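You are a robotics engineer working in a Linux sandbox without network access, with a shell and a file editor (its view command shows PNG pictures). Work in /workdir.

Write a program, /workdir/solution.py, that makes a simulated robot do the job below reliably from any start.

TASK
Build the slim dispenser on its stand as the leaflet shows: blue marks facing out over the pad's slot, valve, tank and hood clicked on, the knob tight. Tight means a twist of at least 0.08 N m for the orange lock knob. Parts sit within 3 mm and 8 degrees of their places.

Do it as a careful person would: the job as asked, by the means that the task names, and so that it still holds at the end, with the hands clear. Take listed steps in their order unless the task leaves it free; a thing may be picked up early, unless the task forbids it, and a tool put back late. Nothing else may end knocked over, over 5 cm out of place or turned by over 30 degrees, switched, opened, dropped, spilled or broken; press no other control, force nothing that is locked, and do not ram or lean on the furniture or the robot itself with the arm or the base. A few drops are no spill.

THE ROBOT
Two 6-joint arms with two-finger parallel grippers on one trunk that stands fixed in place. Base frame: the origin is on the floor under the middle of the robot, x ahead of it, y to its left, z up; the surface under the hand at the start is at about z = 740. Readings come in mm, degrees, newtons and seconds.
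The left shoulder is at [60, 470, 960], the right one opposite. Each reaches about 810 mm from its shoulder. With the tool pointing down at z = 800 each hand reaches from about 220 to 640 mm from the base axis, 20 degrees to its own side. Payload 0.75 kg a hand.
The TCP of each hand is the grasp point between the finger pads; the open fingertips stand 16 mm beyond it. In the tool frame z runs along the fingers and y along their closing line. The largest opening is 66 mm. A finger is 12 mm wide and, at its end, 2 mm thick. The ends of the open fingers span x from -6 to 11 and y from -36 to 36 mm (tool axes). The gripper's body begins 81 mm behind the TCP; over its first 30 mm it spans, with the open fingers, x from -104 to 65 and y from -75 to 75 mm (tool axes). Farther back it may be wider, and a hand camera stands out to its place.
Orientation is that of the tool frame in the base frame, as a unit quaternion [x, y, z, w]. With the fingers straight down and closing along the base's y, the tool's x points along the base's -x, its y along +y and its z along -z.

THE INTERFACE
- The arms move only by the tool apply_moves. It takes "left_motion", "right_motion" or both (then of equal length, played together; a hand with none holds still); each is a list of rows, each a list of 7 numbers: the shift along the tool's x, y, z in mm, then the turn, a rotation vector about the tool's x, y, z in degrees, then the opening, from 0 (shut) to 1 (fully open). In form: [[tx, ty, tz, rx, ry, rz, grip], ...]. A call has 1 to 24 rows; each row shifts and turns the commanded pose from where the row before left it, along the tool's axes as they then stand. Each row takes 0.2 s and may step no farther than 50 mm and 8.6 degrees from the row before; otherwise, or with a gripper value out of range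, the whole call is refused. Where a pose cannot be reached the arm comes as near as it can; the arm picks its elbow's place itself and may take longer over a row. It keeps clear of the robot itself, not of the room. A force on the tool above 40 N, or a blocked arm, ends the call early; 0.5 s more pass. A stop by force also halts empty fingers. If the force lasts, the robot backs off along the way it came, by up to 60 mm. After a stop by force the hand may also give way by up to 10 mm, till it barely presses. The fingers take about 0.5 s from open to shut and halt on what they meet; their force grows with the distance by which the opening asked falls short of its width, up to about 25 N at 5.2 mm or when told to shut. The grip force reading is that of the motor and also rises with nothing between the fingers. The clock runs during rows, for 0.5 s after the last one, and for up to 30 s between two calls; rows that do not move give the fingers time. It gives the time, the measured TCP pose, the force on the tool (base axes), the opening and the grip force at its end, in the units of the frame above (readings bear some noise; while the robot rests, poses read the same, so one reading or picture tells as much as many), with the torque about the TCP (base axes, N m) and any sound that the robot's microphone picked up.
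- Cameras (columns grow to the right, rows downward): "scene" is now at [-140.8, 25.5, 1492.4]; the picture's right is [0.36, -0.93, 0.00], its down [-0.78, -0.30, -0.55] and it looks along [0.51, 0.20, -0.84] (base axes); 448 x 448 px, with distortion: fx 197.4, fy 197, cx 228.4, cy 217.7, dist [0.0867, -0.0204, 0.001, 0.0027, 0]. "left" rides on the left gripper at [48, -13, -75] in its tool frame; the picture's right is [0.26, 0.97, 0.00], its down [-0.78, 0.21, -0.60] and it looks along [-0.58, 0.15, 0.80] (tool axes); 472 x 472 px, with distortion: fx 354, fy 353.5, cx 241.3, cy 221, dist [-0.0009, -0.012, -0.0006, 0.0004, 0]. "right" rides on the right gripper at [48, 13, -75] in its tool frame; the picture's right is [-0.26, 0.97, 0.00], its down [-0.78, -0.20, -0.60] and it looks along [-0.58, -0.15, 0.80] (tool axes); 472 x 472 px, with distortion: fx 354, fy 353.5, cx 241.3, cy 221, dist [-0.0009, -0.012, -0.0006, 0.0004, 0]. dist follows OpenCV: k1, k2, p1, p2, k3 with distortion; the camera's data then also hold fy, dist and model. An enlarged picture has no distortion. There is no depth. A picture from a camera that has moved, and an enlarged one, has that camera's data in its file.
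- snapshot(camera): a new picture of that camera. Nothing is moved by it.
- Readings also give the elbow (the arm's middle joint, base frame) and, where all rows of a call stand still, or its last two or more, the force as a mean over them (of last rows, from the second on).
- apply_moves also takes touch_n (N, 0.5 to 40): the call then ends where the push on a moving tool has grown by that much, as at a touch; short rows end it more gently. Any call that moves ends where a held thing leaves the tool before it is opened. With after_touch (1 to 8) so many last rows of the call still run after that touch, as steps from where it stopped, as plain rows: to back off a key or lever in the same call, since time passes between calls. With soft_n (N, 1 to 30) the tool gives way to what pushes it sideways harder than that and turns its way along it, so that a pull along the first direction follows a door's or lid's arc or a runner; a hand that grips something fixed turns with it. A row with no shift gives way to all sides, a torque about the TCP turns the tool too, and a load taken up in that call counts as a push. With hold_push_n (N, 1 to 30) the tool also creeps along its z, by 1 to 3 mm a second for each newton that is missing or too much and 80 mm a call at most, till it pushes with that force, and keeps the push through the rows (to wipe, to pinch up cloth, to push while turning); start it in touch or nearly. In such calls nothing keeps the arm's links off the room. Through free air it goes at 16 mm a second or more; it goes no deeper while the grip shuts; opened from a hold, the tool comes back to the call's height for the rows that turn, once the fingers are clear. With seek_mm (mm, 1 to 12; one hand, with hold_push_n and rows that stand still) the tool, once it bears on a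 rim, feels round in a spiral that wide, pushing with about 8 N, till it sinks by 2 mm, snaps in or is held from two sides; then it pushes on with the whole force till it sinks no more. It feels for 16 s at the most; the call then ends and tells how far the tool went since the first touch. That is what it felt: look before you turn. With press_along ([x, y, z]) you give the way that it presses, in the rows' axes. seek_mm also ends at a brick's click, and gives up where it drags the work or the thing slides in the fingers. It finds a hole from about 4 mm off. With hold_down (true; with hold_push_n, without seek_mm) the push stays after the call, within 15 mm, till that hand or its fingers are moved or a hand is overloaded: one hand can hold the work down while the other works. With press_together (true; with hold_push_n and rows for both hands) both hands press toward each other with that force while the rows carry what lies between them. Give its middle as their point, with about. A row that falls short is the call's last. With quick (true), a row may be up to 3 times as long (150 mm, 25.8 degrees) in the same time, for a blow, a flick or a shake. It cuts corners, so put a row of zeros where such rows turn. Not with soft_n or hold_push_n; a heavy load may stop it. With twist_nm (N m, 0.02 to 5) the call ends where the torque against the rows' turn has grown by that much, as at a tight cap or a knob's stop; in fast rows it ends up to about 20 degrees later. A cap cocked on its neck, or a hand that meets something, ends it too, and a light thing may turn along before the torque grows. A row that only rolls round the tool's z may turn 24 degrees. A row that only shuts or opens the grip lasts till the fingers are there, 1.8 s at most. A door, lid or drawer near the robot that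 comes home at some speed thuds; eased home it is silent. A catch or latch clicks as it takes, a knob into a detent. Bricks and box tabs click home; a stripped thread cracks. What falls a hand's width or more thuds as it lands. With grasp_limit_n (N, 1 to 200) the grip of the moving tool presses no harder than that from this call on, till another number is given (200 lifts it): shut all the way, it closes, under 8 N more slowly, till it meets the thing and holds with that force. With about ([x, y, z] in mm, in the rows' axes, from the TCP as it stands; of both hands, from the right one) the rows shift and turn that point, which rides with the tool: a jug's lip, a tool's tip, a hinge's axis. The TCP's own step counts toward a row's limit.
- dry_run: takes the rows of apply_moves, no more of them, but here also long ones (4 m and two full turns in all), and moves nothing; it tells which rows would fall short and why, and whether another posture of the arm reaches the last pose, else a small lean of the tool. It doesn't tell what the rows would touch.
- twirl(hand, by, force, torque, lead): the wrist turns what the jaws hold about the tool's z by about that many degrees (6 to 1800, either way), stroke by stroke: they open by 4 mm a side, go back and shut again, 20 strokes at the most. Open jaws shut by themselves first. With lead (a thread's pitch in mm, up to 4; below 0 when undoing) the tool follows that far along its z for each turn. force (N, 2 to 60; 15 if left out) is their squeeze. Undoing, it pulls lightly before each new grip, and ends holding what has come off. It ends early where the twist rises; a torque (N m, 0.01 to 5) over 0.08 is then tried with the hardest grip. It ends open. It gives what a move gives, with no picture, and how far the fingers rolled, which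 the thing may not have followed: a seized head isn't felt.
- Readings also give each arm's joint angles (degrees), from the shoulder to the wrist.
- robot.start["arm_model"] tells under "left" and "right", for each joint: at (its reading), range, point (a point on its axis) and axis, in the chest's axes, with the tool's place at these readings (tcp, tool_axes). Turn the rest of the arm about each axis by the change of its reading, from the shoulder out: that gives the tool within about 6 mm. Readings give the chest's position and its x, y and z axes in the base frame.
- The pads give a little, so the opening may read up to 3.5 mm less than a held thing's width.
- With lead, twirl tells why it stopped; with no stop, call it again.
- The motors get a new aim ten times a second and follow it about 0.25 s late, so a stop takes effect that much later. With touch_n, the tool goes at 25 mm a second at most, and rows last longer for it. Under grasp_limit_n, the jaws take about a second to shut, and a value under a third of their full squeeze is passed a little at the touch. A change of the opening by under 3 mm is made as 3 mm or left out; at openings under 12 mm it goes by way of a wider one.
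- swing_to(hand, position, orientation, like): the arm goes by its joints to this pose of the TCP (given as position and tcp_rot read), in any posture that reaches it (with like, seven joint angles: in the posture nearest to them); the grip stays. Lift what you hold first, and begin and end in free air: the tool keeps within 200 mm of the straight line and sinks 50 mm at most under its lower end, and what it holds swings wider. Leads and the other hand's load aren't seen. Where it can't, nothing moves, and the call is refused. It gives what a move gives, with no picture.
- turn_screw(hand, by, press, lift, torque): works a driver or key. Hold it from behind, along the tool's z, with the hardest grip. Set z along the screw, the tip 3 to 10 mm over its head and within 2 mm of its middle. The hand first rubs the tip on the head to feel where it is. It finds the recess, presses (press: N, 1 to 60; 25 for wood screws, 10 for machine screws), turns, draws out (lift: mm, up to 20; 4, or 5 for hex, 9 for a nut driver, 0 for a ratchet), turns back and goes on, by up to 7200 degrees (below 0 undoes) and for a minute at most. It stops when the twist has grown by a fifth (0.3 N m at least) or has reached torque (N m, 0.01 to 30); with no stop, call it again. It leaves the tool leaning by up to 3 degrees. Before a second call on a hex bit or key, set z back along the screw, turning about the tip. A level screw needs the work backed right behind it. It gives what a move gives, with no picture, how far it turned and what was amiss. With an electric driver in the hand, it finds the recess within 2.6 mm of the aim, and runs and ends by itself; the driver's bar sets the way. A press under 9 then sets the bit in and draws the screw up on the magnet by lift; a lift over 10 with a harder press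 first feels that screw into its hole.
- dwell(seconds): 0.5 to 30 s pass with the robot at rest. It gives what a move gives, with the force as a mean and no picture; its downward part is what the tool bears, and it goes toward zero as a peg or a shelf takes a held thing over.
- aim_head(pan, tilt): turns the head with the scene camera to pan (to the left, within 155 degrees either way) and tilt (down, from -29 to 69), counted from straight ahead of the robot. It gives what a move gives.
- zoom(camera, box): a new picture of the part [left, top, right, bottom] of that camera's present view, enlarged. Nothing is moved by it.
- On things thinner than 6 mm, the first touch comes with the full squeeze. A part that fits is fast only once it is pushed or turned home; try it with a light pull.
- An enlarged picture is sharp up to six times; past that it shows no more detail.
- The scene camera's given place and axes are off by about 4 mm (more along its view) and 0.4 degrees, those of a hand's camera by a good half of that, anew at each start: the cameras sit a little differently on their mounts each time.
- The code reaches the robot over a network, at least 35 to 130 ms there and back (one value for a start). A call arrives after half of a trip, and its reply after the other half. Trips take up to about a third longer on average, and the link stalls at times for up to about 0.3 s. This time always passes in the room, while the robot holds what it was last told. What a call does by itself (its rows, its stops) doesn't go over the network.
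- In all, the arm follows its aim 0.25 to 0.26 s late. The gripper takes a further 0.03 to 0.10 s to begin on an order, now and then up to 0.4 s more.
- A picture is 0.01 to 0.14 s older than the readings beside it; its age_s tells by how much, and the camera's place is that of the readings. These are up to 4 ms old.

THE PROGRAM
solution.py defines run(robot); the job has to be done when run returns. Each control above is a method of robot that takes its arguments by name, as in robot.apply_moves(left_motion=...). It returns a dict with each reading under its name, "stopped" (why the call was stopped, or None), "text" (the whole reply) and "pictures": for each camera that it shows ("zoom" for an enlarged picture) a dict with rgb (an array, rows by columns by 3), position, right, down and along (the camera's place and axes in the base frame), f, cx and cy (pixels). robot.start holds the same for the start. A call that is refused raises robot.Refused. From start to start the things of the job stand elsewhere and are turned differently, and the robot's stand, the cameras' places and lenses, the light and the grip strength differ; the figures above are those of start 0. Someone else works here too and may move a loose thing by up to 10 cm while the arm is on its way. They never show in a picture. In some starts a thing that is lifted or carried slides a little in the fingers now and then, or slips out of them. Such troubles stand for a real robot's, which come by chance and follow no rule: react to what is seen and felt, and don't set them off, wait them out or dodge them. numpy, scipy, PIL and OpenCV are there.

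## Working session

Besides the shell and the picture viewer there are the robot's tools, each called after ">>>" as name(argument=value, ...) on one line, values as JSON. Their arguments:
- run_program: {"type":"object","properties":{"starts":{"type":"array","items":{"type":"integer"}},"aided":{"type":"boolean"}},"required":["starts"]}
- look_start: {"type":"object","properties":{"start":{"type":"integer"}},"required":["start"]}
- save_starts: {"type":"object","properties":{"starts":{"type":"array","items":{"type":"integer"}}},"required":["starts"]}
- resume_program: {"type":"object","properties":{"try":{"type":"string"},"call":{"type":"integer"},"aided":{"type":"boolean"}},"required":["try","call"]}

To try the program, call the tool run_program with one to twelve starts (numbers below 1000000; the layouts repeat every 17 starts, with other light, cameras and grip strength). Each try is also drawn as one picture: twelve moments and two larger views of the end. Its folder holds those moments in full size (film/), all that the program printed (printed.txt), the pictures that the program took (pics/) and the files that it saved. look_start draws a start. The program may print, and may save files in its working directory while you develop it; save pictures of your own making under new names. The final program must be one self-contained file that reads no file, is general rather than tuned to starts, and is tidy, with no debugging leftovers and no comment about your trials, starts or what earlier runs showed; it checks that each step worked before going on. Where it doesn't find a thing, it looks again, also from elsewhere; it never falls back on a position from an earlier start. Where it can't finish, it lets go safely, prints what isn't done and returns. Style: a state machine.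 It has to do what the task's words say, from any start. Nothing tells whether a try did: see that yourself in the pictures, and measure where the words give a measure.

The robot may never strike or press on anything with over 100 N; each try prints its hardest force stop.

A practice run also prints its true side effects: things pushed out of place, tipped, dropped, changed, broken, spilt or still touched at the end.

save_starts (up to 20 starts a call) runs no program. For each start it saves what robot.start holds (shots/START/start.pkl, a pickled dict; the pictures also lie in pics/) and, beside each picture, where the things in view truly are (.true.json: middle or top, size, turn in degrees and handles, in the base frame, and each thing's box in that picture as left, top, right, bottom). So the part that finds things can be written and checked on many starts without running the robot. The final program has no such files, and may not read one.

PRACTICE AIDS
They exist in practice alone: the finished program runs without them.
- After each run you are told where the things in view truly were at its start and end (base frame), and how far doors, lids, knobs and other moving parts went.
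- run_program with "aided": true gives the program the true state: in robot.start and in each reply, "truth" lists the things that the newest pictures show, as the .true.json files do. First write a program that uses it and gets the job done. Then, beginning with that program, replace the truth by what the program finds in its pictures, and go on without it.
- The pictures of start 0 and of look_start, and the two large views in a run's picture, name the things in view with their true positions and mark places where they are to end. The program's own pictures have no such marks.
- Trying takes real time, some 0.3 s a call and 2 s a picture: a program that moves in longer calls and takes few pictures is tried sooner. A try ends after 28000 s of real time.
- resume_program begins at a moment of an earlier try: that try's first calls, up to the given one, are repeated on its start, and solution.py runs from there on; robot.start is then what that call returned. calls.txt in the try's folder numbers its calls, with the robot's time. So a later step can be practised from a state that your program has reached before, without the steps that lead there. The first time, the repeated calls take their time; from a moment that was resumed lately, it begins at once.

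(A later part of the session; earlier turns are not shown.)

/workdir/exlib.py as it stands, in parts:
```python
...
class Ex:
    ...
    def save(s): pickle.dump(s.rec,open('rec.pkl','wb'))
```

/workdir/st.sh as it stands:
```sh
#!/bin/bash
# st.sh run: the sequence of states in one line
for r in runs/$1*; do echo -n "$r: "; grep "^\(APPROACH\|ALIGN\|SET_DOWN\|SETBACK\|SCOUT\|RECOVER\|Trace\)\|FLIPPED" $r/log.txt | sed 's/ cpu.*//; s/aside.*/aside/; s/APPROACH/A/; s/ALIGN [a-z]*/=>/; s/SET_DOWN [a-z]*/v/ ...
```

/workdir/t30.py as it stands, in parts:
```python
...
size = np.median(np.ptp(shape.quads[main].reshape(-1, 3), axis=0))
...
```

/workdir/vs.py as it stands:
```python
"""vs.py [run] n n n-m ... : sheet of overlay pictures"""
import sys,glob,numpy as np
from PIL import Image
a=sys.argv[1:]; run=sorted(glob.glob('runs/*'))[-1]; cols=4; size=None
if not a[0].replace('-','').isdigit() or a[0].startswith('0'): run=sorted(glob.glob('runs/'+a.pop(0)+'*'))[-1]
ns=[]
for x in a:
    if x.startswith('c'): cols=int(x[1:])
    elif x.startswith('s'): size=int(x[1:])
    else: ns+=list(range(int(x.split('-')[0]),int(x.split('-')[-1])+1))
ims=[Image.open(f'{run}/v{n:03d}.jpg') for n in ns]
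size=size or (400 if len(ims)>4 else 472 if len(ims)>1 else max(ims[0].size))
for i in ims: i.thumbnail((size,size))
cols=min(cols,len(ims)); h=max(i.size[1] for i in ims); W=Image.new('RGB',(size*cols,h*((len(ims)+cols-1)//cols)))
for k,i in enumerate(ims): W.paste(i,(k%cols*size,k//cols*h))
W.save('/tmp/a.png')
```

>>> run_program(starts=[104,105,106,107,108,109,111,112,113,114,115,116], aided=true)

```text
start 104: the program ran to its end; ended at 986 s after 622 calls; force stops 0; side effects: none; picture: runs/068_start104/film.png
truly, at the start (base frame, mm): white nozzle middle [371.0, 28.0, 760.0], turned 140.0 degrees; blue pump middle [375.0, -150.0, 784.0], turned -90.0 degrees; grey push pad middle [485.0, -105.0, 775.0], turned -90.0 degrees; yellow strainer middle [548.0, -35.0, 758.0], turned 92.0 degrees; red valve middle [375.0, -200.0, 776.0], turned -90.0 degrees; dispenser tank body middle [491.0, 191.0, 768.0], turned 64.0 degrees; tank hood middle [577.0, 357.0, 757.0], turned -77.0 degrees; orange lock knob middle [370.0, 106.0, 747.0], turned 50.0 degrees; dispenser leaflet middle [695.0, 38.0, 873.0], turned -90.0 degrees
truly, at the end (base frame, mm): white nozzle middle [470.0, 40.0, 782.0], turned 173.0 degrees; blue pump middle [470.0, 40.0, 812.0], turned 157.0 degrees; grey push pad middle [428.0, 48.0, 813.0], turned -90.0 degrees; yellow strainer middle [548.0, -35.0, 758.0], turned 92.0 degrees; dispenser tank body middle [470.0, 40.0, 852.0], turned -90.0 degrees; tank hood middle [577.0, 357.0, 757.0], turned -77.0 degrees; orange lock knob middle [370.0, 106.0, 747.0], turned 50.0 degrees; blue cartridge middle [450.0, 520.0, 772.0], turned -90.0 degrees; chrome push cap middle [490.0, 690.0, 861.0], turned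 -90.0 degrees
truly, parts that move: light switch rocker turns from -7 (shut) to 7 (open) degrees: 7 at the start, 7 to 7 on the way, 7 at the end
Not fitted: pad, strainer, hood, knob; the pad is not on its seat.
snaps 2 pops 0 unheard 0 twists [] strokes 0 0
SETBACKS | DROP valve | carry:the valve slipped | DROP pad | align:the pad slipped | press:the pad is not on its seat | press:the pad is not on its seat | press:the pad is not on its seat | press:the pad is not on its seat | approach:the pad is not where it was | press:the pad is not on its seat | plan:no hand can take the pad | press:the pad is not on its seat | press:the pad is not on its seat

start 105: the program ran to its end; ended at 2593 s after 2070 calls; force stops 0; side effects: none; picture: runs/068_start105/film.png
truly, at the start (base frame, mm): white nozzle middle [583.0, -214.0, 760.0], turned 34.0 degrees; blue pump middle [425.0, -200.0, 784.0], turned -90.0 degrees; grey push pad middle [535.0, -155.0, 775.0], turned -90.0 degrees; yellow strainer middle [414.0, -81.0, 758.0], turned 160.0 degrees; red valve middle [425.0, -250.0, 776.0], turned -90.0 degrees; dispenser tank body middle [376.0, 305.0, 768.0], turned -2.0 degrees; tank hood middle [507.0, 302.0, 757.0], turned 7.0 degrees; orange lock knob middle [357.0, 119.0, 747.0], turned 76.0 degrees; dispenser leaflet middle [703.0, 81.0, 873.0], turned -83.0 degrees
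truly, at the end (base frame, mm): grey push pad middle [479.0, -10.0, 807.0], turned -90.0 degrees; yellow strainer middle [520.0, -9.0, 919.0], turned 173.0 degrees; dispenser tank body middle [520.0, -10.0, 852.0], turned -90.0 degrees; tank hood middle [520.0, -10.0, 935.0], turned -89.0 degrees; orange lock knob middle [520.0, -10.0, 950.0], turned 89.0 degrees; chrome push cap middle [540.0, 640.0, 861.0], turned -90.0 degrees; blue cartridge middle [500.0, 470.0, 772.0], turned -90.0 degrees
truly, parts that move: light switch rocker turns from -7 (shut) to 7 (open) degrees: 7 at the start, 7 to 7 on the way, 7 at the end
The dispenser is built.
snaps 5 pops 2 unheard 0 twists [0.16, 0.14] strokes 25 2
SETBACKS | DROP valve | carry:the valve slipped | DROP pad | carry:the pad slipped | slid valve 0.54>0.71 2mm | carry:the valve slipped | grasp:the valve is not where it was | approach:the valve is not where it was | DROP strainer | align:the strainer slipped | insert:the hood does not go in | insert:the hood does not go in | DROP knob | carry:the knob slipped | approach:the knob is not where it was

start 106: the program ran to its end; ended at 1207 s after 888 calls; force stops 0; side effects: none; picture: runs/068_start106/film.png
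truly, at the start (base frame, mm): white nozzle middle [330.0, -211.0, 760.0], turned 49.0 degrees; blue pump middle [325.0, -100.0, 784.0], turned -90.0 degrees; grey push pad middle [435.0, -55.0, 775.0], turned -90.0 degrees; yellow strainer middle [293.0, 27.0, 758.0], turned -18.0 degrees; red valve middle [325.0, -150.0, 776.0], turned -90.0 degrees; dispenser tank body middle [340.0, 264.0, 768.0], turned 67.0 degrees; tank hood middle [306.0, 119.0, 757.0], turned 44.0 degrees; orange lock knob middle [465.0, 206.0, 747.0], turned -160.0 degrees; dispenser leaflet middle [639.0, 90.0, 873.0], turned -90.0 degrees
truly, at the end (base frame, mm): grey push pad middle [379.0, 90.0, 807.0], turned -89.0 degrees; yellow strainer middle [420.0, 90.0, 919.0], turned -109.0 degrees; dispenser tank body middle [420.0, 90.0, 852.0], turned -91.0 degrees; tank hood middle [420.0, 90.0, 935.0], turned 90.0 degrees; orange lock knob middle [420.0, 90.0, 950.0], turned -29.0 degrees; blue cartridge middle [400.0, 570.0, 772.0], turned -90.0 degrees; chrome push cap middle [440.0, 740.0, 861.0], turned -90.0 degrees
truly, parts that move: light switch rocker turns from -7 (shut) to 7 (open) degrees: 7 at the start, 7 to 7 on the way, 7 at the end
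The dispenser is built.
snaps 6 pops 3 unheard 0 twists [0.14, 0.11, 0.19, 0.18] strokes 16 4
SETBACKS | DROP pad | align:the pad slipped | DROP hood | carry:the hood slipped | DROP knob | align:the knob slipped

start 107: the program ran to its end; ended at 919 s after 496 calls; force stops 0; side effects: none; picture: runs/068_start107/film.png
truly, at the start (base frame, mm): white nozzle middle [510.0, -241.0, 760.0], turned 144.0 degrees; blue pump middle [425.0, -200.0, 784.0], turned -90.0 degrees; grey push pad middle [535.0, -155.0, 775.0], turned -90.0 degrees; yellow strainer middle [701.0, 289.0, 758.0], turned 122.0 degrees; red valve middle [425.0, -250.0, 776.0], turned -90.0 degrees; dispenser tank body middle [387.0, 56.0, 768.0], turned -179.0 degrees; tank hood middle [405.0, 367.0, 757.0], turned 54.0 degrees; orange lock knob middle [513.0, 101.0, 747.0], turned 19.0 degrees; dispenser leaflet middle [700.0, 9.0, 873.0], turned -95.0 degrees
truly, at the end (base frame, mm): blue pump middle [520.0, -10.0, 812.0], turned -110.0 degrees; grey push pad middle [535.0, -155.0, 775.0], turned -90.0 degrees; yellow strainer middle [701.0, 289.0, 758.0], turned 122.0 degrees; red valve middle [425.0, -250.0, 776.0], turned -90.0 degrees; dispenser tank body middle [387.0, 56.0, 768.0], turned -179.0 degrees; tank hood middle [405.0, 367.0, 757.0], turned 54.0 degrees; orange lock knob middle [513.0, 101.0, 747.0], turned 19.0 degrees; chrome push cap middle [540.0, 640.0, 861.0], turned -90.0 degrees; blue cartridge middle [500.0, 470.0, 772.0], turned -90.0 degrees
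Not fitted: nozzle, pump, valve, tank, pad, strainer, hood, knob; no hand can take the nozzle.
snaps 0 pops 0 unheard 0 twists [] strokes 0 0
SETBACKS | DROP pump | align:the pump slipped | scout:the nozzle is nowhere to be seen | scout:the nozzle is nowhere to be seen | plan:no hand can take the nozzle | plan:no hand can take the nozzle | scout:the nozzle is nowhere to be seen | plan:no hand can take the nozzle | scout:the nozzle is nowhere to be seen | scout:the nozzle is nowhere to be seen | plan:no hand can take the nozzle

start 108: the program ran to its end; ended at 886 s after 439 calls; force stops 0; side effects: none; picture: runs/068_start108/film.png
truly, at the start (base frame, mm): white nozzle middle [253.0, 210.0, 760.0], turned -94.0 degrees; blue pump middle [325.0, -100.0, 784.0], turned -90.0 degrees; grey push pad middle [435.0, -55.0, 775.0], turned -90.0 degrees; yellow strainer middle [500.0, 15.0, 758.0], turned 102.0 degrees; red valve middle [325.0, -150.0, 776.0], turned -90.0 degrees; dispenser tank body middle [282.0, 368.0, 768.0], turned 73.0 degrees; tank hood middle [336.0, 216.0, 757.0], turned -122.0 degrees; orange lock knob middle [321.0, 37.0, 747.0], turned -151.0 degrees; dispenser leaflet middle [639.0, 90.0, 873.0], turned -90.0 degrees
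truly, at the end (base frame, mm): grey push pad middle [435.0, -55.0, 775.0], turned -90.0 degrees; yellow strainer middle [500.0, 15.0, 758.0], turned 102.0 degrees; dispenser tank body middle [420.0, 90.0, 853.0], turned -89.0 degrees; tank hood middle [336.0, 216.0, 757.0], turned -122.0 degrees; orange lock knob middle [321.0, 37.0, 747.0], turned -151.0 degrees; blue cartridge middle [400.0, 570.0, 772.0], turned -90.0 degrees; chrome push cap middle [440.0, 740.0, 861.0], turned -90.0 degrees
truly, parts that move: light switch rocker turns from -7 (shut) to 7 (open) degrees: 7 at the start, 7 to 7 on the way, 7 at the end
Not fitted: nozzle, pump, valve, tank, pad, strainer, hood, knob; the nozzle is not where it was.
snaps 1 pops 0 unheard 0 twists [] strokes 0 0
SETBACKS | DROP valve | align:the valve slipped | DROP tank | align:the tank slipped | approach:the nozzle is not where it was | approach:the nozzle is not where it was | scout:the nozzle is nowhere to be seen | approach:the nozzle is not where it was | approach:the nozzle is not where it was | approach:the nozzle is not where it was | approach:the nozzle is not where it was | scout:the nozzle is nowhere to be seen | approach:the nozzle is not where it was

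start 109: the program ran to its end; ended at 950 s after 891 calls; force stops 0; side effects: sd tank is still touched; picture: runs/068_start109/film.png
truly, at the start (base frame, mm): white nozzle middle [455.0, -85.0, 760.0], turned 122.0 degrees; blue pump middle [375.0, -50.0, 784.0], turned -90.0 degrees; grey push pad middle [485.0, -5.0, 775.0], turned -90.0 degrees; yellow strainer middle [508.0, 449.0, 758.0], turned -174.0 degrees; red valve middle [375.0, -100.0, 776.0], turned -90.0 degrees; dispenser tank body middle [367.0, 116.0, 768.0], turned -81.0 degrees; tank hood middle [349.0, 324.0, 757.0], turned -92.0 degrees; orange lock knob middle [290.0, 260.0, 747.0], turned -54.0 degrees; dispenser leaflet middle [657.0, 171.0, 873.0], turned -92.0 degrees
truly, at the end (base frame, mm): blue pump middle [483.0, 79.0, 754.0], turned 92.0 degrees; grey push pad middle [485.0, -5.0, 775.0], turned -90.0 degrees; dispenser tank body middle [450.0, 109.0, 895.0], turned -72.0 degrees; tank hood middle [349.0, 324.0, 757.0], turned -92.0 degrees; orange lock knob middle [290.0, 260.0, 747.0], turned -54.0 degrees; dispenser leaflet middle [657.0, 171.0, 873.0], turned -92.0 degrees
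truly, parts that move: light switch rocker turns from -7 (shut) to 7 (open) degrees: 7 at the start, 7 to 7 on the way, 7 at the end
Not fitted: tank, pad, strainer, hood, knob; the left arm was stopped: left hand out of reach, approached as far as the arm can: row 1 (row 1: joint 6 at its end (1 is at the shoulder); short by 4.0 mm and 0.0 degrees).
snaps 2 pops 1 unheard 0 twists [] strokes 0 0
SETBACKS | insert:the nozzle slipped | verify:the pump is not on its seat | DROP valve | align:the valve slipped | verify:the tank is not on its seat | insert:the tank does not go in | insert:the tank does not go in | insert:the tank does not go in | insert:the tank does not go in | slid tank 0.45>0.71 5mm | slid tank 0.34>0.75 9mm | slid tank 0.23>0.69 11mm | slid tank 0.35>0.56 11mm | slid tank 0.19>0.61 11mm | slid tank 0.20>0.56 8mm | align:the left arm was stopped: left hand out of reach, approached | carry:there is no place for the tank | carry:there is no place for the tank | carry:there is no place for the tank | carry:there is no place for the tank | carry:there is no place for the tank | carry:there is no place for the tank | carry:there is no place for the tank | carry:there is no place for the tank | let_go:the left arm was stopped: left hand out of reach, approached

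start 111: the program ran to its end; ended at 1294 s after 602 calls; force stops 0; side effects: none; picture: runs/068_start111/film.png
truly, at the start (base frame, mm): white nozzle middle [439.0, -43.0, 760.0], turned -172.0 degrees; blue pump middle [375.0, -150.0, 784.0], turned -90.0 degrees; grey push pad middle [485.0, -105.0, 775.0], turned -90.0 degrees; yellow strainer middle [313.0, -133.0, 758.0], turned -160.0 degrees; red valve middle [375.0, -200.0, 776.0], turned -90.0 degrees; dispenser tank body middle [320.0, 21.0, 768.0], turned -67.0 degrees; tank hood middle [427.0, 175.0, 757.0], turned 107.0 degrees; orange lock knob middle [347.0, 181.0, 747.0], turned 20.0 degrees; dispenser leaflet middle [654.0, -47.0, 873.0], turned -88.0 degrees
truly, at the end (base frame, mm): white nozzle middle [470.0, 40.0, 782.0], turned -174.0 degrees; blue pump middle [471.0, 40.0, 812.0], turned -162.0 degrees; grey push pad middle [485.0, -105.0, 775.0], turned -90.0 degrees; yellow strainer middle [313.0, -133.0, 758.0], turned -160.0 degrees; red valve middle [471.0, 40.0, 832.0], turned -170.0 degrees; dispenser tank body middle [316.0, -7.0, 781.0], turned -120.0 degrees; tank hood middle [427.0, 175.0, 757.0], turned 107.0 degrees; orange lock knob middle [347.0, 181.0, 747.0], turned 20.0 degrees; blue cartridge middle [450.0, 520.0, 772.0], turned -90.0 degrees; chrome push cap middle [490.0, 690.0, 861.0], turned -90.0 degrees
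truly, parts that move: light switch rocker turns from -7 (shut) to 7 (open) degrees: 7 at the start, 7 to 7 on the way, 7 at the end
Not fitted: tank, pad, strainer, hood, knob; the tank is nowhere to be seen.
snaps 2 pops 1 unheard 0 twists [] strokes 0 0
SETBACKS | DROP nozzle | align:the nozzle slipped | DROP tank | carry:the tank slipped | scout:the tank is nowhere to be seen | scout:the tank is nowhere to be seen | scout:the tank is nowhere to be seen | scout:the tank is nowhere to be seen | scout:the tank is nowhere to be seen | plan:no hand can take the tank | scout:the tank is nowhere to be seen | scout:the tank is nowhere to be seen | scout:the tank is nowhere to be seen

start 112: the program ran to its end; ended at 1257 s after 965 calls; force stops 0; side effects: none; picture: runs/068_start112/film.png
truly, at the start (base frame, mm): white nozzle middle [342.0, -18.0, 749.0], turned -72.0 degrees; blue pump middle [325.0, -200.0, 784.0], turned -90.0 degrees; grey push pad middle [435.0, -155.0, 775.0], turned -90.0 degrees; yellow strainer middle [303.0, -2.0, 758.0], turned -166.0 degrees; red valve middle [325.0, -250.0, 776.0], turned -90.0 degrees; dispenser tank body middle [429.0, 86.0, 768.0], turned 3.0 degrees; tank hood middle [327.0, 317.0, 757.0], turned -164.0 degrees; orange lock knob middle [320.0, 105.0, 747.0], turned 150.0 degrees; dispenser leaflet middle [621.0, -13.0, 873.0], turned -90.0 degrees; blue cartridge middle [400.0, 470.0, 772.0], turned -90.0 degrees
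truly, at the end (base frame, mm): white nozzle middle [420.0, -9.0, 782.0], turned 93.0 degrees; grey push pad middle [378.0, -10.0, 807.0], turned -91.0 degrees; yellow strainer middle [419.0, -10.0, 919.0], turned -169.0 degrees; dispenser tank body middle [420.0, -10.0, 852.0], turned -91.0 degrees; tank hood middle [420.0, -10.0, 935.0], turned -91.0 degrees; orange lock knob middle [420.0, -10.0, 950.0], turned -4.0 degrees; chrome push cap middle [440.0, 640.0, 861.0], turned -90.0 degrees; blue cartridge middle [400.0, 470.0, 772.0], turned -90.0 degrees; push tap leaflet middle [639.0, 640.0, 873.0], turned -90.0 degrees
truly, parts that move: light switch rocker turns from -7 (shut) to 7 (open) degrees: 7 at the start, 7 to 7 on the way, 7 at the end
The dispenser is built.
snaps 4 pops 1 unheard 0 twists [0.09, 0.1, 0.13, 0.13, 0.18, 0.18] strokes 20 6
SETBACKS | DROP strainer | carry:the strainer slipped | DROP nozzle | align:the nozzle slipped | grasp:the fingers missed the tank | slid strainer 0.73>0.81 4mm

start 113: the program ran to its end; ended at 833 s after 434 calls; force stops 0; side effects: none; picture: runs/068_start113/film.png
truly, at the start (base frame, mm): white nozzle middle [545.0, -143.0, 760.0], turned 88.0 degrees; blue pump middle [375.0, -250.0, 784.0], turned -90.0 degrees; grey push pad middle [485.0, -205.0, 775.0], turned -90.0 degrees; yellow strainer middle [405.0, -155.0, 758.0], turned -65.0 degrees; red valve middle [375.0, -300.0, 776.0], turned -90.0 degrees; dispenser tank body middle [341.0, 50.0, 768.0], turned -78.0 degrees; tank hood middle [573.0, 224.0, 757.0], turned 52.0 degrees; orange lock knob middle [477.0, 91.0, 747.0], turned -106.0 degrees; blue cartridge middle [450.0, 420.0, 772.0], turned -90.0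 degrees; dispenser leaflet middle [689.0, -60.0, 873.0], turned -90.0 degrees
truly, at the end (base frame, mm): blue pump middle [470.0, -60.0, 812.0], turned 153.0 degrees; grey push pad middle [485.0, -205.0, 775.0], turned -90.0 degrees; yellow strainer middle [405.0, -155.0, 758.0], turned -65.0 degrees; red valve middle [375.0, -300.0, 776.0], turned -90.0 degrees; dispenser tank body middle [341.0, 50.0, 768.0], turned -78.0 degrees; tank hood middle [573.0, 224.0, 757.0], turned 52.0 degrees; orange lock knob middle [477.0, 91.0, 747.0], turned -106.0 degrees; chrome push cap middle [490.0, 590.0, 861.0], turned -90.0 degrees; blue cartridge middle [450.0, 420.0, 772.0], turned -90.0 degrees
truly, parts that move: light switch rocker turns from -7 (shut) to 7 (open) degrees: 7 at the start, 7 to 7 on the way, 7 at the end
Not fitted: nozzle, pump, valve, tank, pad, strainer, hood, knob; the nozzle is nowhere to be seen.
snaps 0 pops 0 unheard 0 twists [] strokes 0 0
SETBACKS | DROP nozzle | align:the nozzle slipped | DROP pump | align:the pump slipped | scout:the nozzle is nowhere to be seen | scout:the nozzle is nowhere to be seen | scout:the nozzle is nowhere to be seen | scout:the nozzle is nowhere to be seen | scout:the nozzle is nowhere to be seen | scout:the nozzle is nowhere to be seen | scout:the nozzle is nowhere to be seen | plan:no hand can take the nozzle | scout:the nozzle is nowhere to be seen

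start 114: the program ran to its end; ended at 1898 s after 1304 calls; force stops 0; side effects: none; picture: runs/068_start114/film.png
truly, at the start (base frame, mm): white nozzle middle [385.0, 29.0, 760.0], turned -54.0 degrees; blue pump middle [375.0, -100.0, 784.0], turned -90.0 degrees; grey push pad middle [485.0, -55.0, 775.0], turned -90.0 degrees; yellow strainer middle [293.0, 82.0, 758.0], turned -106.0 degrees; red valve middle [375.0, -150.0, 776.0], turned -90.0 degrees; dispenser tank body middle [467.0, 187.0, 768.0], turned 12.0 degrees; tank hood middle [325.0, 230.0, 757.0], turned -51.0 degrees; orange lock knob middle [448.0, 282.0, 747.0], turned -150.0 degrees; dispenser leaflet middle [695.0, 79.0, 873.0], turned -89.0 degrees; blue cartridge middle [450.0, 570.0, 772.0], turned -90.0 degrees
truly, at the end (base frame, mm): grey push pad middle [428.0, 90.0, 807.0], turned -89.0 degrees; dispenser tank body middle [470.0, 90.0, 852.0], turned -90.0 degrees; tank hood middle [471.0, 87.0, 941.0], turned 121.0 degrees; orange lock knob middle [471.0, 87.0, 962.0], turned 169.0 degrees; blue cartridge middle [450.0, 570.0, 772.0], turned -90.0 degrees; chrome push cap middle [490.0, 740.0, 861.0], turned -90.0 degrees
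truly, parts that move: light switch rocker turns from -7 (shut) to 7 (open) degrees: 7 at the start, 7 to 7 on the way, 7 at the end
Not fitted: strainer, hood, knob; the strainer is nowhere to be seen.
snaps 5 pops 2 unheard 0 twists [] strokes 2 0
SETBACKS | DROP tank | carry:the tank slipped | DROP pad | carry:the pad slipped | DROP hood | carry:the hood slipped | DROP knob | align:the knob slipped | approach:the knob is not where it was | run_down:the knob is not on its seat | carry:the knob does not show in the fingers | carry:the knob does not show in the fingers | lift:the knob does not show in the fingers | run_down:the knob is not on its seat | scout:the strainer is nowhere to be seen | scout:the strainer is nowhere to be seen | scout:the strainer is nowhere to be seen | scout:the strainer is nowhere to be seen | scout:the strainer is nowhere to be seen | scout:the strainer is nowhere to be seen | scout:the strainer is nowhere to be seen | scout:the strainer is nowhere to be seen | scout:the strainer is nowhere to be seen

start 115: the program ran to its end; ended at 409 s after 265 calls; force stops 0; side effects: none; picture: runs/068_start115/film.png
truly, at the start (base frame, mm): white nozzle middle [401.0, 98.0, 760.0], turned 37.0 degrees; blue pump middle [375.0, -250.0, 784.0], turned -90.0 degrees; grey push pad middle [485.0, -205.0, 775.0], turned -90.0 degrees; yellow strainer middle [327.0, 112.0, 758.0], turned 143.0 degrees; red valve middle [375.0, -300.0, 776.0], turned -90.0 degrees; dispenser tank body middle [509.0, 171.0, 768.0], turned -54.0 degrees; tank hood middle [324.0, 209.0, 757.0], turned 133.0 degrees; orange lock knob middle [496.0, 45.0, 747.0], turned 81.0 degrees; dispenser leaflet middle [689.0, -60.0, 873.0],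 turned -90.0 degrees; blue cartridge middle [450.0, 420.0, 772.0], turned -90.0 degrees
truly, at the end (base frame, mm): white nozzle middle [470.0, -61.0, 782.0], turned -23.0 degrees; blue pump middle [470.0, -60.0, 812.0], turned -180.0 degrees; grey push pad middle [485.0, -205.0, 775.0], turned -90.0 degrees; yellow strainer middle [327.0, 112.0, 758.0], turned 143.0 degrees; red valve middle [375.0, -300.0, 776.0], turned -90.0 degrees; dispenser tank body middle [509.0, 171.0, 768.0], turned -54.0 degrees; tank hood middle [324.0, 209.0, 757.0], turned 133.0 degrees; orange lock knob middle [496.0, 45.0, 747.0], turned 81.0 degrees; chrome push cap middle [490.0, 590.0, 861.0], turned -90.0 degrees; blue cartridge middle [450.0, 420.0, 772.0], turned -90.0 degrees
truly, parts that move: light switch rocker turns from -7 (shut) to 7 (open) degrees: 7 at the start, 7 to 7 on the way, 7 at the end
Not fitted: nozzle, pump, valve, tank, pad, strainer, hood, knob; no hand can take the nozzle.
snaps 0 pops 0 unheard 0 twists [] strokes 0 0
SETBACKS | carry:the nozzle slipped | slid nozzle 0.54>0.63 1mm | DROP nozzle | carry:the nozzle slipped | DROP pump | align:the pump slipped | plan:no hand can take the nozzle | plan:no hand can take the nozzle | plan:no hand can take the nozzle | approach:the nozzle is not where it was | plan:no hand can take the nozzle | approach:the nozzle is not where it was | plan:no hand can take the nozzle | plan:no hand can take the nozzle | plan:no hand can take the nozzle

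start 116: the program ran to its end; ended at 863 s after 592 calls; force stops 0; side effects: sd valve on the floor; picture: runs/068_start116/film.png
truly, at the start (base frame, mm): white nozzle middle [383.0, 85.0, 760.0], turned -67.0 degrees; blue pump middle [375.0, -150.0, 784.0], turned -90.0 degrees; grey push pad middle [485.0, -105.0, 775.0], turned -90.0 degrees; yellow strainer middle [376.0, 188.0, 758.0], turned 66.0 degrees; red valve middle [375.0, -200.0, 776.0], turned -90.0 degrees; dispenser tank body middle [501.0, 142.0, 768.0], turned 159.0 degrees; tank hood middle [426.0, 355.0, 757.0], turned 118.0 degrees; orange lock knob middle [480.0, 260.0, 747.0], turned 73.0 degrees; dispenser leaflet middle [689.0, 40.0, 873.0], turned -90.0 degrees; blue cartridge middle [450.0, 520.0, 772.0], turned -90.0 degrees
truly, at the end (base frame, mm): white nozzle middle [470.0, 41.0, 782.0], turned -173.0 degrees; blue pump middle [470.0, 41.0, 812.0], turned -129.0 degrees; grey push pad middle [485.0, -105.0, 775.0], turned -90.0 degrees; yellow strainer middle [376.0, 188.0, 758.0], turned 66.0 degrees; red valve middle [373.0, -812.0, 11.0], turned -179.0 degrees; dispenser tank body middle [302.0, 161.0, 768.0], turned -89.0 degrees; tank hood middle [426.0, 355.0, 757.0], turned 118.0 degrees; orange lock knob middle [480.0, 260.0, 747.0], turned 73.0 degrees; blue cartridge middle [450.0, 520.0, 772.0], turned -90.0 degrees; chrome push cap middle [490.0, 690.0, 861.0], turned -90.0 degrees
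truly, parts that move: light switch rocker turns from -7 (shut) to 7 (open) degrees: 7 at the start, 7 to 7 on the way, 7 at the end
Not fitted: valve, tank, pad, strainer, hood, knob; the valve is nowhere to be seen.
snaps 0 pops 0 unheard 0 twists [] strokes 0 0
SETBACKS | DROP nozzle | carry:the nozzle slipped | DROP valve | carry:the valve slipped | scout:the valve is nowhere to be seen | scout:the valve is nowhere to be seen | scout:the valve is nowhere to be seen | scout:the valve is nowhere to be seen | scout:the valve is nowhere to be seen | scout:the valve is nowhere to be seen | scout:the valve is nowhere to be seen | scout:the valve is nowhere to be seen | scout:the valve is nowhere to be seen
```

```bash
cd /workdir && cat > e1.py <<'E'
import glob,numpy as np
from PIL import Image
ims=[]
for r,c in (('104',(470,40)),('111',0),('114',0),('109',0)):
    f=sorted(glob.glob(f'runs/068_start{r}/v*.jpg'))
    f=[x for x in f if Image.open(x).size[0]>800][-1]; print(f)
    ims.append(Image.open(f).crop((330,130,730,480)))
W=Image.new('RGB',(1600,350))
for k,i in enumerate(ims): W.paste(i,(400*k,0))
W.save('/tmp/a.png')
E
python e1.py; for r in 104 109 111 114; do ./st.sh 068_start$r | cut -c1-1100; grep INJECT runs/068_start$r/log.txt; done
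```

```text
runs/068_start104/v233.jpg
runs/068_start111/v218.jpg
runs/068_start114/v468.jpg
runs/068_start109/v142.jpg
runs/068_start104: A nozzle L 24 25 0.0;=> L 24.0 25 0.0;A pump R 28 35 0.3;=> R 27.9 34 0.3;A valve R 22 35 0.3;SETBACK the valve slipped;RECOVER;A valve R 22 35 0.3;=> R 21.9 36 0.3;A tank L 59 35 8.7 aside;v L 59.7 35 6.1 aside;A tank L 56 35 0.4;=> L 56.7 35 0.3;A pad R 46 45 2.0;=> R 46.5 45 1.5;SETBACK the pad slipped;RECOVER;SCOUT;SETBACK the pad is not on its;RECOVER;SCOUT;SETBACK the pad is not on its;RECOVER;SCOUT;SETBACK the pad is not on its;RECOVER;SCOUT;SETBACK the pad is not on its;RECOVER;SCOUT;A pad L 46 45 2.2;SETBACK the pad is not where it was;RECOVER;SCOUT;SETBACK the pad is not on its;RECOVER;SCOUT;SETBACK no hand can take the pad;RECOVER;SCOUT;SETBACK the pad is not on its;RECOVER;SCOUT;SETBACK the pad is not on its;RECOVER;
INJECT valve carry [ 380.8 -202.1  811. ]
INJECT pad align [435.2  39.2 849.4]
runs/068_start109: A nozzle L 24 35 1.6;=> L 24.2 35 0.1;SETBACK the nozzle slipped;RECOVER;A pump L 28 25 0.0;=> L 27.9 25 0.0;=> L 27.9 25 0.0;=> L 27.9 25 0.0;SETBACK the pump is not on its;RECOVER;A pump L 28 20 1.7;=> L 27.7 19 1.4;A valve L 22 35 0.4;=> L 21.8 35 0.1;SETBACK the valve slipped;RECOVER;A tank R 59 20 6.0;=> R 60.1 19 3.0;SETBACK the tank is not on its;RECOVER;A tank L 56 24 0.0;=> L 56.9 23 0.0;=> L 56.9 23 0.0;=> L 56.9 23 0.0;=> L 56.9 23 0.0;SETBACK the tank does not go in;RECOVER;=> L 56.9 28 0.0;=> L 56.9 28 0.0;=> L 56.9 28 0.0;=> L 56.9 28 0.0;SETBACK the tank does not go in;RECOVER;=> L 56.9 34 0.1;=> L 56.9 34 0.1;=> L 56.9 34 0.1;=> L 56.9 34 0.1;SETBACK the tank does not go in;RECOVER;=> L 56.9 46 0.3;=> L 56.9 46 0.3;=> L 56.9 46 0.3;=> L 56.9 46 0.3;SETBACK the tank does not go in;RECOVER;=> L 56.9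 42 0.2;=> L 56.9 42 0.2;SETBACK the L arm was stopped: left hand out of reach, approached as f;RECOVER;SETBACK there is no place for the tank;RECOVER;SETBACK there is no place for the tank;RECOVER;SETBACK there is no place for the tank;RECOVER;SETBACK ther
INJECT valve align [471.3 139.9 873.2]
runs/068_start111: A nozzle L 24 35 0.3;=> L 23.9 35 0.1;SETBACK the nozzle slipped;RECOVER;A pump R 28 35 0.4;=> R 27.6 34 0.3;A valve R 22 35 0.3;=> R 22.0 36 0.3;A tank R 59 35 3.3;SETBACK the tank slipped;RECOVER;SCOUT;SETBACK the tank is nowhere to be seen;RECOVER;SCOUT;SETBACK the tank is nowhere to be seen;RECOVER;SCOUT;SETBACK the tank is nowhere to be seen;RECOVER;SCOUT;SETBACK the tank is nowhere to be seen;RECOVER;SCOUT;SETBACK the tank is nowhere to be seen;RECOVER;SCOUT;SETBACK no hand can take the tank;RECOVER;SCOUT;SETBACK the tank is nowhere to be seen;RECOVER;SCOUT;SETBACK the tank is nowhere to be seen;RECOVER;SCOUT;SETBACK the tank is nowhere to be seen;RECOVER;
INJECT nozzle align [465.7  45.9 843.5]
INJECT tank carry [344.4  29.7 874.1]
runs/068_start114: A nozzle L 24 25 0.0;=> L 24.2 25 0.0;A pump L 28 35 0.5;=> L 28.0 35 0.1;A valve R 22 45 1.5;=> R 21.7 45 1.3;A tank L 3 35 11.8 aside;v L 3.7 35 9.8 aside;A tank L 59 35 3.2;SETBACK the tank slipped;RECOVER;A tank L 59 35 9.4 aside;v L 59.8 34 7.0 aside;A tank L 56 25 0.1;=> L 56.9 25 0.0;A pad R 46 25 11.4 aside;SETBACK the pad slipped;RECOVER;A pad L 46 20 2.6;=> L 46.3 19 2.0;A strainer L 40.6 25 1.5;=> L 40.1 26 0.6;A hood L 56 25 0.0;SETBACK the hood slipped;RECOVER;A hood L 56 25 0.0;=> L 56.3 25 0.0;A knob L 26.6 25 0.0;=> L 27.2 26 0.0;SETBACK the knob slipped;RECOVER;A knob R 26.6 35 7.2 aside;      FLIPPED knob;SETBACK the knob is not where it was;RECOVER;A knob R 26.6 35 11.6 aside;v R 27.4 34 9.4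 aside;A knob L 26.6 55 2.0;=> L 27.4 54 0.6;SETBACK the knob is not on its;RECOVER;A knob L 26.6 26 0.3;SETBACK the knob does not show in the fingers;RECOVER;SETBACK the knob does not show in the fingers;RECOVER;SETBACK the knob does not show in the fingers;RECOVER;v L 27.4 19 5.2 aside;A hood L 56 35 0.4;=> L 56.3 35 0.1;=> L 56.3 35 0.1;SCOUT;SETBACK the kn
INJECT tank carry [429.6 372.7 806.9]
INJECT pad carry [303.6  -0.4 809. ]
INJECT hood carry [325.8 230.6 791.7]
INJECT knob align [473.4  93.6 988.1]
```

View /tmp/a.png

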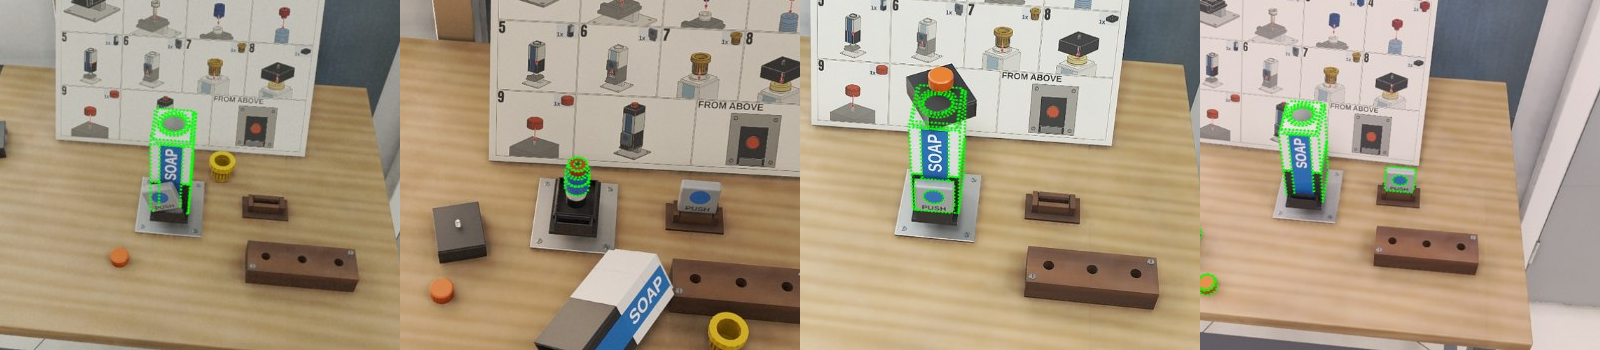

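```bash
cd /workdir && awk '/^ALIGN tank/{f=1} f' runs/068_start109/log.txt | grep -v "^  t\|stand s=\|None" | head -70 | cut -c1-190 | sed 's/ d=\[[^]]*\]//'
```

```text
ALIGN tank right 60.1 19 3.0 seat cpu96 #356
   TRUE  body(468, 133, 930, 3)
      129 True tank s=0.80 p=1.00 v=0.38  seat[ -3.5 -10.1  78.6] [-1.7  1.5 -1.1] inhand[ 0.  -0.1  0.2] [0.8 0.4 0.2]
   TRUE  body(473, 141, 887, 1)
      131 True tank s=0.81 p=1.00 v=0.38  seat[ 3.5  0.4 34.8] [ 0.5 -0.5 -0.4] inhand[-0.  -0.1  0.3] [0.7 0.4 0.2]
      132 True tank s=0.65 p=1.00 v=0.16  seat[ 3.1  0.9 31.4] [ 0.4  0.  -0.2] inhand[-0.  -0.1  0.2] [0.6 0.4 0.1]
   TRUE  body(470, 139, 873, 1)
      133 True tank s=0.83 p=1.00 v=0.38  seat[ 0.1 -1.2 16.8] [ 0.3  0.2 -0.1] inhand[-0.  -0.1  0.2] [0.6 0.4 0.2]
   TRUE  body(470, 139, 872, 1)
      134 True tank s=0.59 p=1.00 v=0.20  seat[-0.1 -1.  16.9] [ 0.3  0.2 -0.1] inhand[-0.  -0.1  0.2] [0.6 0.4 0.2]
   TRUE  body(470, 139, 868, 1)
      135 True tank s=0.83 p=1.00 v=0.38  seat[-0.4 -1.  11.7] [ 0.1  0.3 -0.1] inhand[ 0.  -0.1  0.2] [0.6 0.4 0.2]
   TRUE  body(470, 139, 866, 1)
      136 True tank s=0.89 p=1.00 v=0.22  seat[-0.6 -0.9 11. ] [ 0.1  0.3 -0.2] inhand[-0.  -0.1  0.2] [0.6 0.4 0.2]
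INSERT tank [ 0.4 12.9  0.7] 1 0 cpu98 #370
   TRUE  body(469, 140, 853, 0)
      137 True tank s=0.83 p=1.00 v=0.38  seat[-0.5 -0.9 -3.5] [-0.2 -0.1  0.2] inhand[ 0.  -0.1  0.2] [0.7 0.5 0.2]
      138 True tank s=0.83 p=1.00 v=0.38  seat[-0.5 -0.9 -3.5] [-0.2 -0.1  0.2] inhand[ 0.  -0.1  0.2] [0.7 0.5 0.2]
      139 True tank s=0.91 p=1.00 v=0.26  seat[-0.6 -0.2 -5.3] [-0.2 -0.  -0.2] inhand[ 0.1 -0.1  0.6] [1.  0.6 0.4]
CLICK tank [ 0.6 -5.3  0.3] 1 0 cpu99 #379
RELEASE tank [ 2.2 -6.8  0.9] 2 0 cpu99 #382
VERIFY tank [ 2.2 -6.8  0.9] 2 0 cpu99 #384
   TRUE  body(470, 140, 852, 0)
      140 True tank s=0.74 p=1.00 v=0.55  seat[ 0.6  0.8 -6.9] [-0.2 -0.   0. ]
      141 True tank s=0.94 p=1.00 v=0.26  seat[-0.2  0.1 -5.9] [-0.1  0.   0.1]
SETBACK the tank is not on its seat
RECOVER cpu100 #386
SURVEY cpu100 #386
      142 True tank s=0.64 p=0.90 v=0.95  seat[-0.2  0.1 -5.2] [-0.4  0.7  0. ]
      142 True hood s=0.90 p=1.00 v=1.00  at[345.9 325.7 756.8]
      142 True pad s=0.95 p=0.99 v=0.78  at[482.7  -4.7 775.3]
      142 True strainer s=0.83 p=1.00 v=1.00  at[506.1 451.5 758.5]
      142 True knob s=0.78 p=1.00 v=1.00  at[287.  261.1 747. ]
PLAN cpu101 #395
APPROACH tank left 56 24 0.0 seat cpu101 #395
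      143 True tank s=0.64 p=0.86 v=0.76  seat[-2.5 -0.1 -5.1] [-0.4  0.6  0. ]
GRASP cpu102 #398
      144 True tank s=0.70 p=0.86 v=0.74  seat[-2.2  0.1 -5.1] [-0.4  0.6  0.2]
      145 True tank s=0.70 p=0.84 v=0.74  seat[-2.   0.1 -5.1] [-0.3  0.5  0.3]
      146 True tank s=0.67 p=0.82 v=0.73  seat[-1.8  0.2 -5.1] [-0.3  0.5  0.4]
      147 True tank s=0.67 p=0.81 v=0.74  seat[-1.6  0.5 -5. ] [-0.1  0.4  0.6] inhand[-0.3  0.2  0.2] [-0.1 -0.6 -0.2]
LIFT cpu103 #407
   TRUE  body(469, 140, 933, 1)
      148 True tank s=0.71 p=0.83 v=0.73  seat[-3.6  1.1 76.5] [0.4 1.  0.5] inhand[-0.3  0.1  0.2] [ 0.1 -0.8 -0. ]
CARRY cpu103 #409
   TRUE  body(470, 141, 942, 1)
      149 True tank s=0.70 p=0.81 v=0.73  seat[-2.1  2.2 85.8] [0.6 0.7 0.5] inhand[ 0. -0. -0.] [ 0.  0. -0.]
   TRUE  body(470, 140, 943, 1)
      150 True tank s=0.70 p=0.80 v=0.73  seat[-2.1  2.2 85.8] [0.5 0.7 0.5] inhand[0. 0. 0.] [-0.  0. -0.]
ALIGN tank left 56.9 23 0.0 seat cpu104 #413
   TRUE  body(471, 139, 946, 1)
      151 True tank s=0.69 p=0.80 v=0.73  seat[-1.   0.8 89. ] [0.3 0.5 0.6] inhand[0. 0. 0.] [-0.  0. -0.]
      152 True tank s=0.73 p=1.00 v=0.85  seat[-1.1  2.2 89.2] [ 0.5  0.1 -1.2] inhand[ 0. -0. -0.] [ 0.1 -0.   0. ]
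   TRUE  body(470, 140, 936, 0)
      153 True tank s=0.69 p=0.82 v=0.73  seat[ 1.4 -0.2 84.8] [-0.1 -0.4  0. ] inhand[-0.  -0.  -0.1] [ 0. -0.  0.]
      154 True tank s=0.69 p=1.00 v=0.88  seat[ 2.3  0.8 84.5] [ 0.1 -0.3 -0.3] inhand[-0.  -0.  -0.1] [ 0.  -0.   0.1]
   TRUE  body(468, 141, 880, 0)
      155 True tank s=0.69 p=0.82 v=0.73  seat[ 0.3  1.9 27.7] [ 0.1 -0.4  0.5] inhand[-0.  -0.  -0.1] [ 0. -0.  0.]
      156 True tank s=0.87 p=1.00 v=0.93  seat[-0.4  1.4 28.4] [-0.1  0.  -1.4] inhand[-0.  -0.  -0.1] [ 0.1 -0.   0.1]
   TRUE  body(470, 141, 871, 0)
      157 True tank s=0.67 p=0.82 v=0.73  seat[ 1.7  1.1 19.8] [-0.1 -0.3  0.4] inhand[-0.  -0.  -0.1] [ 0.1 -0.   0. ]
   TRUE  body(470, 141, 872, 0)
      158 True tank s=0.63 p=0.95 v=0.93  seat[ 1.7  0.9 20. ] [-0.3 -0.1  0. ] inhand[-0.  -0.  -0.1] [ 0.1 -0.   0.1]
   TRUE  body(469, 142, 865, 1)
      159 True tank s=0.66 p=0.82 v=0.73  seat[ 1.4  1.3 13.5] [-0.3 -0.5 -0. ] inhand[-0.  -0.  -0.1] [ 0.1 -0.   0.1]
      160 True tank s=0.85 p=0.98 v=0.93  seat[ 1.9  1.7 13.5] [-0.2 -0.6 -1.3] inhand[ 0.  -0.  -0.1] [ 0.1 -0.   0.1]
INSERT tank [ 2.5 12.9  1.6] 2 1 cpu107 #431
   TRUE  body(467, 139, 862, 3)
      161 True tank s=0.68 p=0.82 v=0.74  seat[ 2.7 -0.5 11. ] [-0.1 -3.2 -1.3] inhand[-0.1 -0.  -0.1] [-0.1 -1.3  0.1]
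      162 True tank s=0.67 p=0.82 v=0.74  seat[ 2.7 -0.6 11. ] [-0.1 -3.2 -1.3] inhand[-0.1 -0.  -0.1] [-0.1 -1.3  0.1]
```

```bash
cd /workdir && awk '/^APPROACH tank/{f=1} f' runs/068_start109/log.txt | grep -v "^  t" | head -64 | cut -c1-150 | sed 's/inhand.*//' ; python vs.py 068_start109 129-133 139-141 c4 s400
```

```text
APPROACH tank right 59 20 6.0 seat cpu91 #326
      115 True tank s=0.65 p=1.00 v=0.54 d=[-2.8 10.3  6.5  2.  -0.   1.5]  at[363.2 117.3 768. ]
      115 None stand 
GRASP cpu92 #329
      116 True tank s=0.87 p=1.00 v=0.48 d=[-0.3  0.2  2.3 -0.2 -0.1  0.7]  at[363.7 117.7 768.1]
      117 True tank s=0.97 p=1.00 v=0.44 d=[-0.1  0.1  0.2 -0.1 -0.3  0.1]  at[363.7 117.9 768.1]
      118 True tank s=0.96 p=1.00 v=0.38 d=[-0.2  0.1  0.1 -0.1 -0.3  0.1]  at[363.6 117.9 768.1]
   TRUE  body(366, 116, 768, 90)
      119 True tank s=0.95 p=1.00 v=0.39 d=[ 0.1 -0.6  0.2 -0.1 -1.2  0.2]  at[363.6 117.3 768.2] 
LIFT cpu93 #339
   TRUE  body(366, 112, 791, 89)
      120 True tank s=0.96 p=1.00 v=0.38 d=[ 0.1 -0.   0.2  0.1 -0.6  0.1]  at[363.4 113.5 791.4] 
CARRY cpu93 #341
   TRUE  body(349, 126, 833, 94)
      121 True tank s=0.96 p=1.00 v=0.38 d=[-0.1  0.   0.3  0.2  0.   0.1]  at[346.6 128.4 834.3] 
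   TRUE  body(346, 127, 871, 88)
      122 True tank s=0.96 p=1.00 v=0.38 d=[ 0.1  0.  -0.2 -0.  -0.2 -0.1]  at[343.8 129.6 871.7] 
   TRUE  body(363, 122, 898, 71)
      123 True tank s=0.91 p=1.00 v=0.38 d=[ 0.2  0.1 -0.4 -0.8  0.1 -0.4]  at[361.3 125.3 898.7] 
   TRUE  body(398, 122, 925, 44)
      124 True tank s=0.85 p=1.00 v=0.38 d=[-0.2 -0.1  0.2  0.4  0.1  0.6]  at[396.1 126.3 927.4] 
   TRUE  body(447, 131, 966, 14)
      125 True tank s=0.82 p=1.00 v=0.38 d=[ 0.3 -0.8 -0.6 -1.9  0.2 -2. ]  at[445.8 134.6 969. ] 
   TRUE  body(468, 133, 930, 3)
      126 True tank s=0.81 p=1.00 v=0.39 d=[-0.1  0.6  0.4  0.8 -0.   0.6]  seat[-1.4 -3.7 82.9] [-1.5  0.4 -0.9] 
   TRUE  body(468, 133, 929, 3)
      127 True tank s=0.75 p=0.88 v=0.84 d=[-0.7 -5.5 -4.3 -0.1  1.2 -0.1]  seat[-4.1 -9.3 79.2] [-1.7  1.4 -1. ] 
      128 True tank s=0.80 p=1.00 v=0.38 d=[ 0.1  0.1  0.  -0.  -0.1 -0.1]  seat[-4.1 -9.3 79.2] [-1.7  1.4 -1. ] 
      128 None stand 
ALIGN tank right 60.1 19 3.0 seat cpu96 #356
   TRUE  body(468, 133, 930, 3)
      129 True tank s=0.80 p=1.00 v=0.38 d=[ 0.  0.  0.  0. -0. -0.]  seat[ -3.5 -10.1  78.6] [-1.7  1.5 -1.1] 
      129 None stand 
      130 True stand s=0.79 p=1.00 v=0.68 d=[-1.6  0.7 -0.9  0.4 -0.2 -0.1] 
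      130 None tank  seat[ -3.5 -10.1  78.6] [-1.7  1.5 -1.1] 
   TRUE  body(473, 141, 887, 1)
      131 True tank s=0.81 p=1.00 v=0.38 d=[0.1 0.4 0.1 0.  0.1 0.2]  seat[ 3.5  0.4 34.8] [ 0.5 -0.5 -0.4] 
      131 None stand 
      132 True stand s=0.79 p=1.00 v=0.66 d=[ 0.3 -0.  -0.3  0.1 -0.   0. ] 
      132 True tank s=0.65 p=1.00 v=0.16 d=[ 0.3  1.1 -3.6 -0.1  0.6  0.4]  seat[ 3.1  0.9 31.4] [ 0.4  0.  -0.2] 
   TRUE  body(470, 139, 873, 1)
      133 True tank s=0.83 p=1.00 v=0.38 d=[-0.1 -0.1 -0.  -0.   0.1 -0. ]  seat[ 0.1 -1.2 16.8] [ 0.3  0.2 -0.1] 
      133 None stand 
   TRUE  body(470, 139, 872, 1)
      134 True stand s=0.75 p=1.00 v=0.57 d=[ 0.1 -0.1 -0.2  0.   0.1 -0. ] 
      134 True tank s=0.59 p=1.00 v=0.20 d=[-0.1  0.2 -0.   0.1  0.1  0.1]  seat[-0.1 -1.  16.9] [ 0.3  0.2 -0.1] 
   TRUE  body(470, 139, 868, 1)
      135 True tank s=0.83 p=1.00 v=0.38 d=[-0.1 -0.1  0.  -0.   0.  -0. ]  seat[-0.4 -1.  11.7] [ 0.1  0.3 -0.1] 
      135 None stand 
   TRUE  body(470, 139, 866, 1)
      136 True stand s=0.77 p=1.00 v=0.50 d=[ 0.4  0.  -0.1  0.  -0.1  0.1] 
      136 True tank s=0.89 p=1.00 v=0.22 d=[-0.3  0.3 -1.2 -0.1 -0.1 -0.1]  seat[-0.6 -0.9 11. ] [ 0.1  0.3 -0.2] 
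INSERT tank [ 0.4 12.9  0.7] 1 0 cpu98 #370
   TRUE  body(469, 140, 853, 0)
      137 True tank s=0.83 p=1.00 v=0.38 d=[-0.  -0.1 -0.  -0.1  0.  -0.1]  seat[-0.5 -0.9 -3.5] [-0.2 -0.1  0.2] 
      138 True tank s=0.83 p=1.00 v=0.38 d=[-0.  0.  0. -0.  0.  0.]  seat[-0.5 -0.9 -3.5] [-0.2 -0.1  0.2] 
      138 None stand 
      139 True stand s=0.84 p=1.00 v=0.29 d=[-0.1  0.   0.4 -0.1  0.1  0.1] 
      139 True tank s=0.91 p=1.00 v=0.26 d=[ 0.   0.6 -2.   0.2  0.1 -0.2]  seat[-0.6 -0.2 -5.3] [-0.2 -0.  -0.2] 
CLICK tank [ 0.6 -5.3  0.3] 1 0 cpu99 #379
RELEASE tank [ 2.2 -6.8  0.9] 2 0 cpu99 #382
VERIFY tank [ 2.2 -6.8  0.9] 2 0 cpu99 #384
   TRUE  body(470, 140, 852, 0)
      140 True tank s=0.74 p=1.00 v=0.55 d=[-1.1  0.6 -0.1  0.4  0.7  0.1]  seat[ 0.6  0.8 -6.9] [-0.2 -0.   0. ]
```

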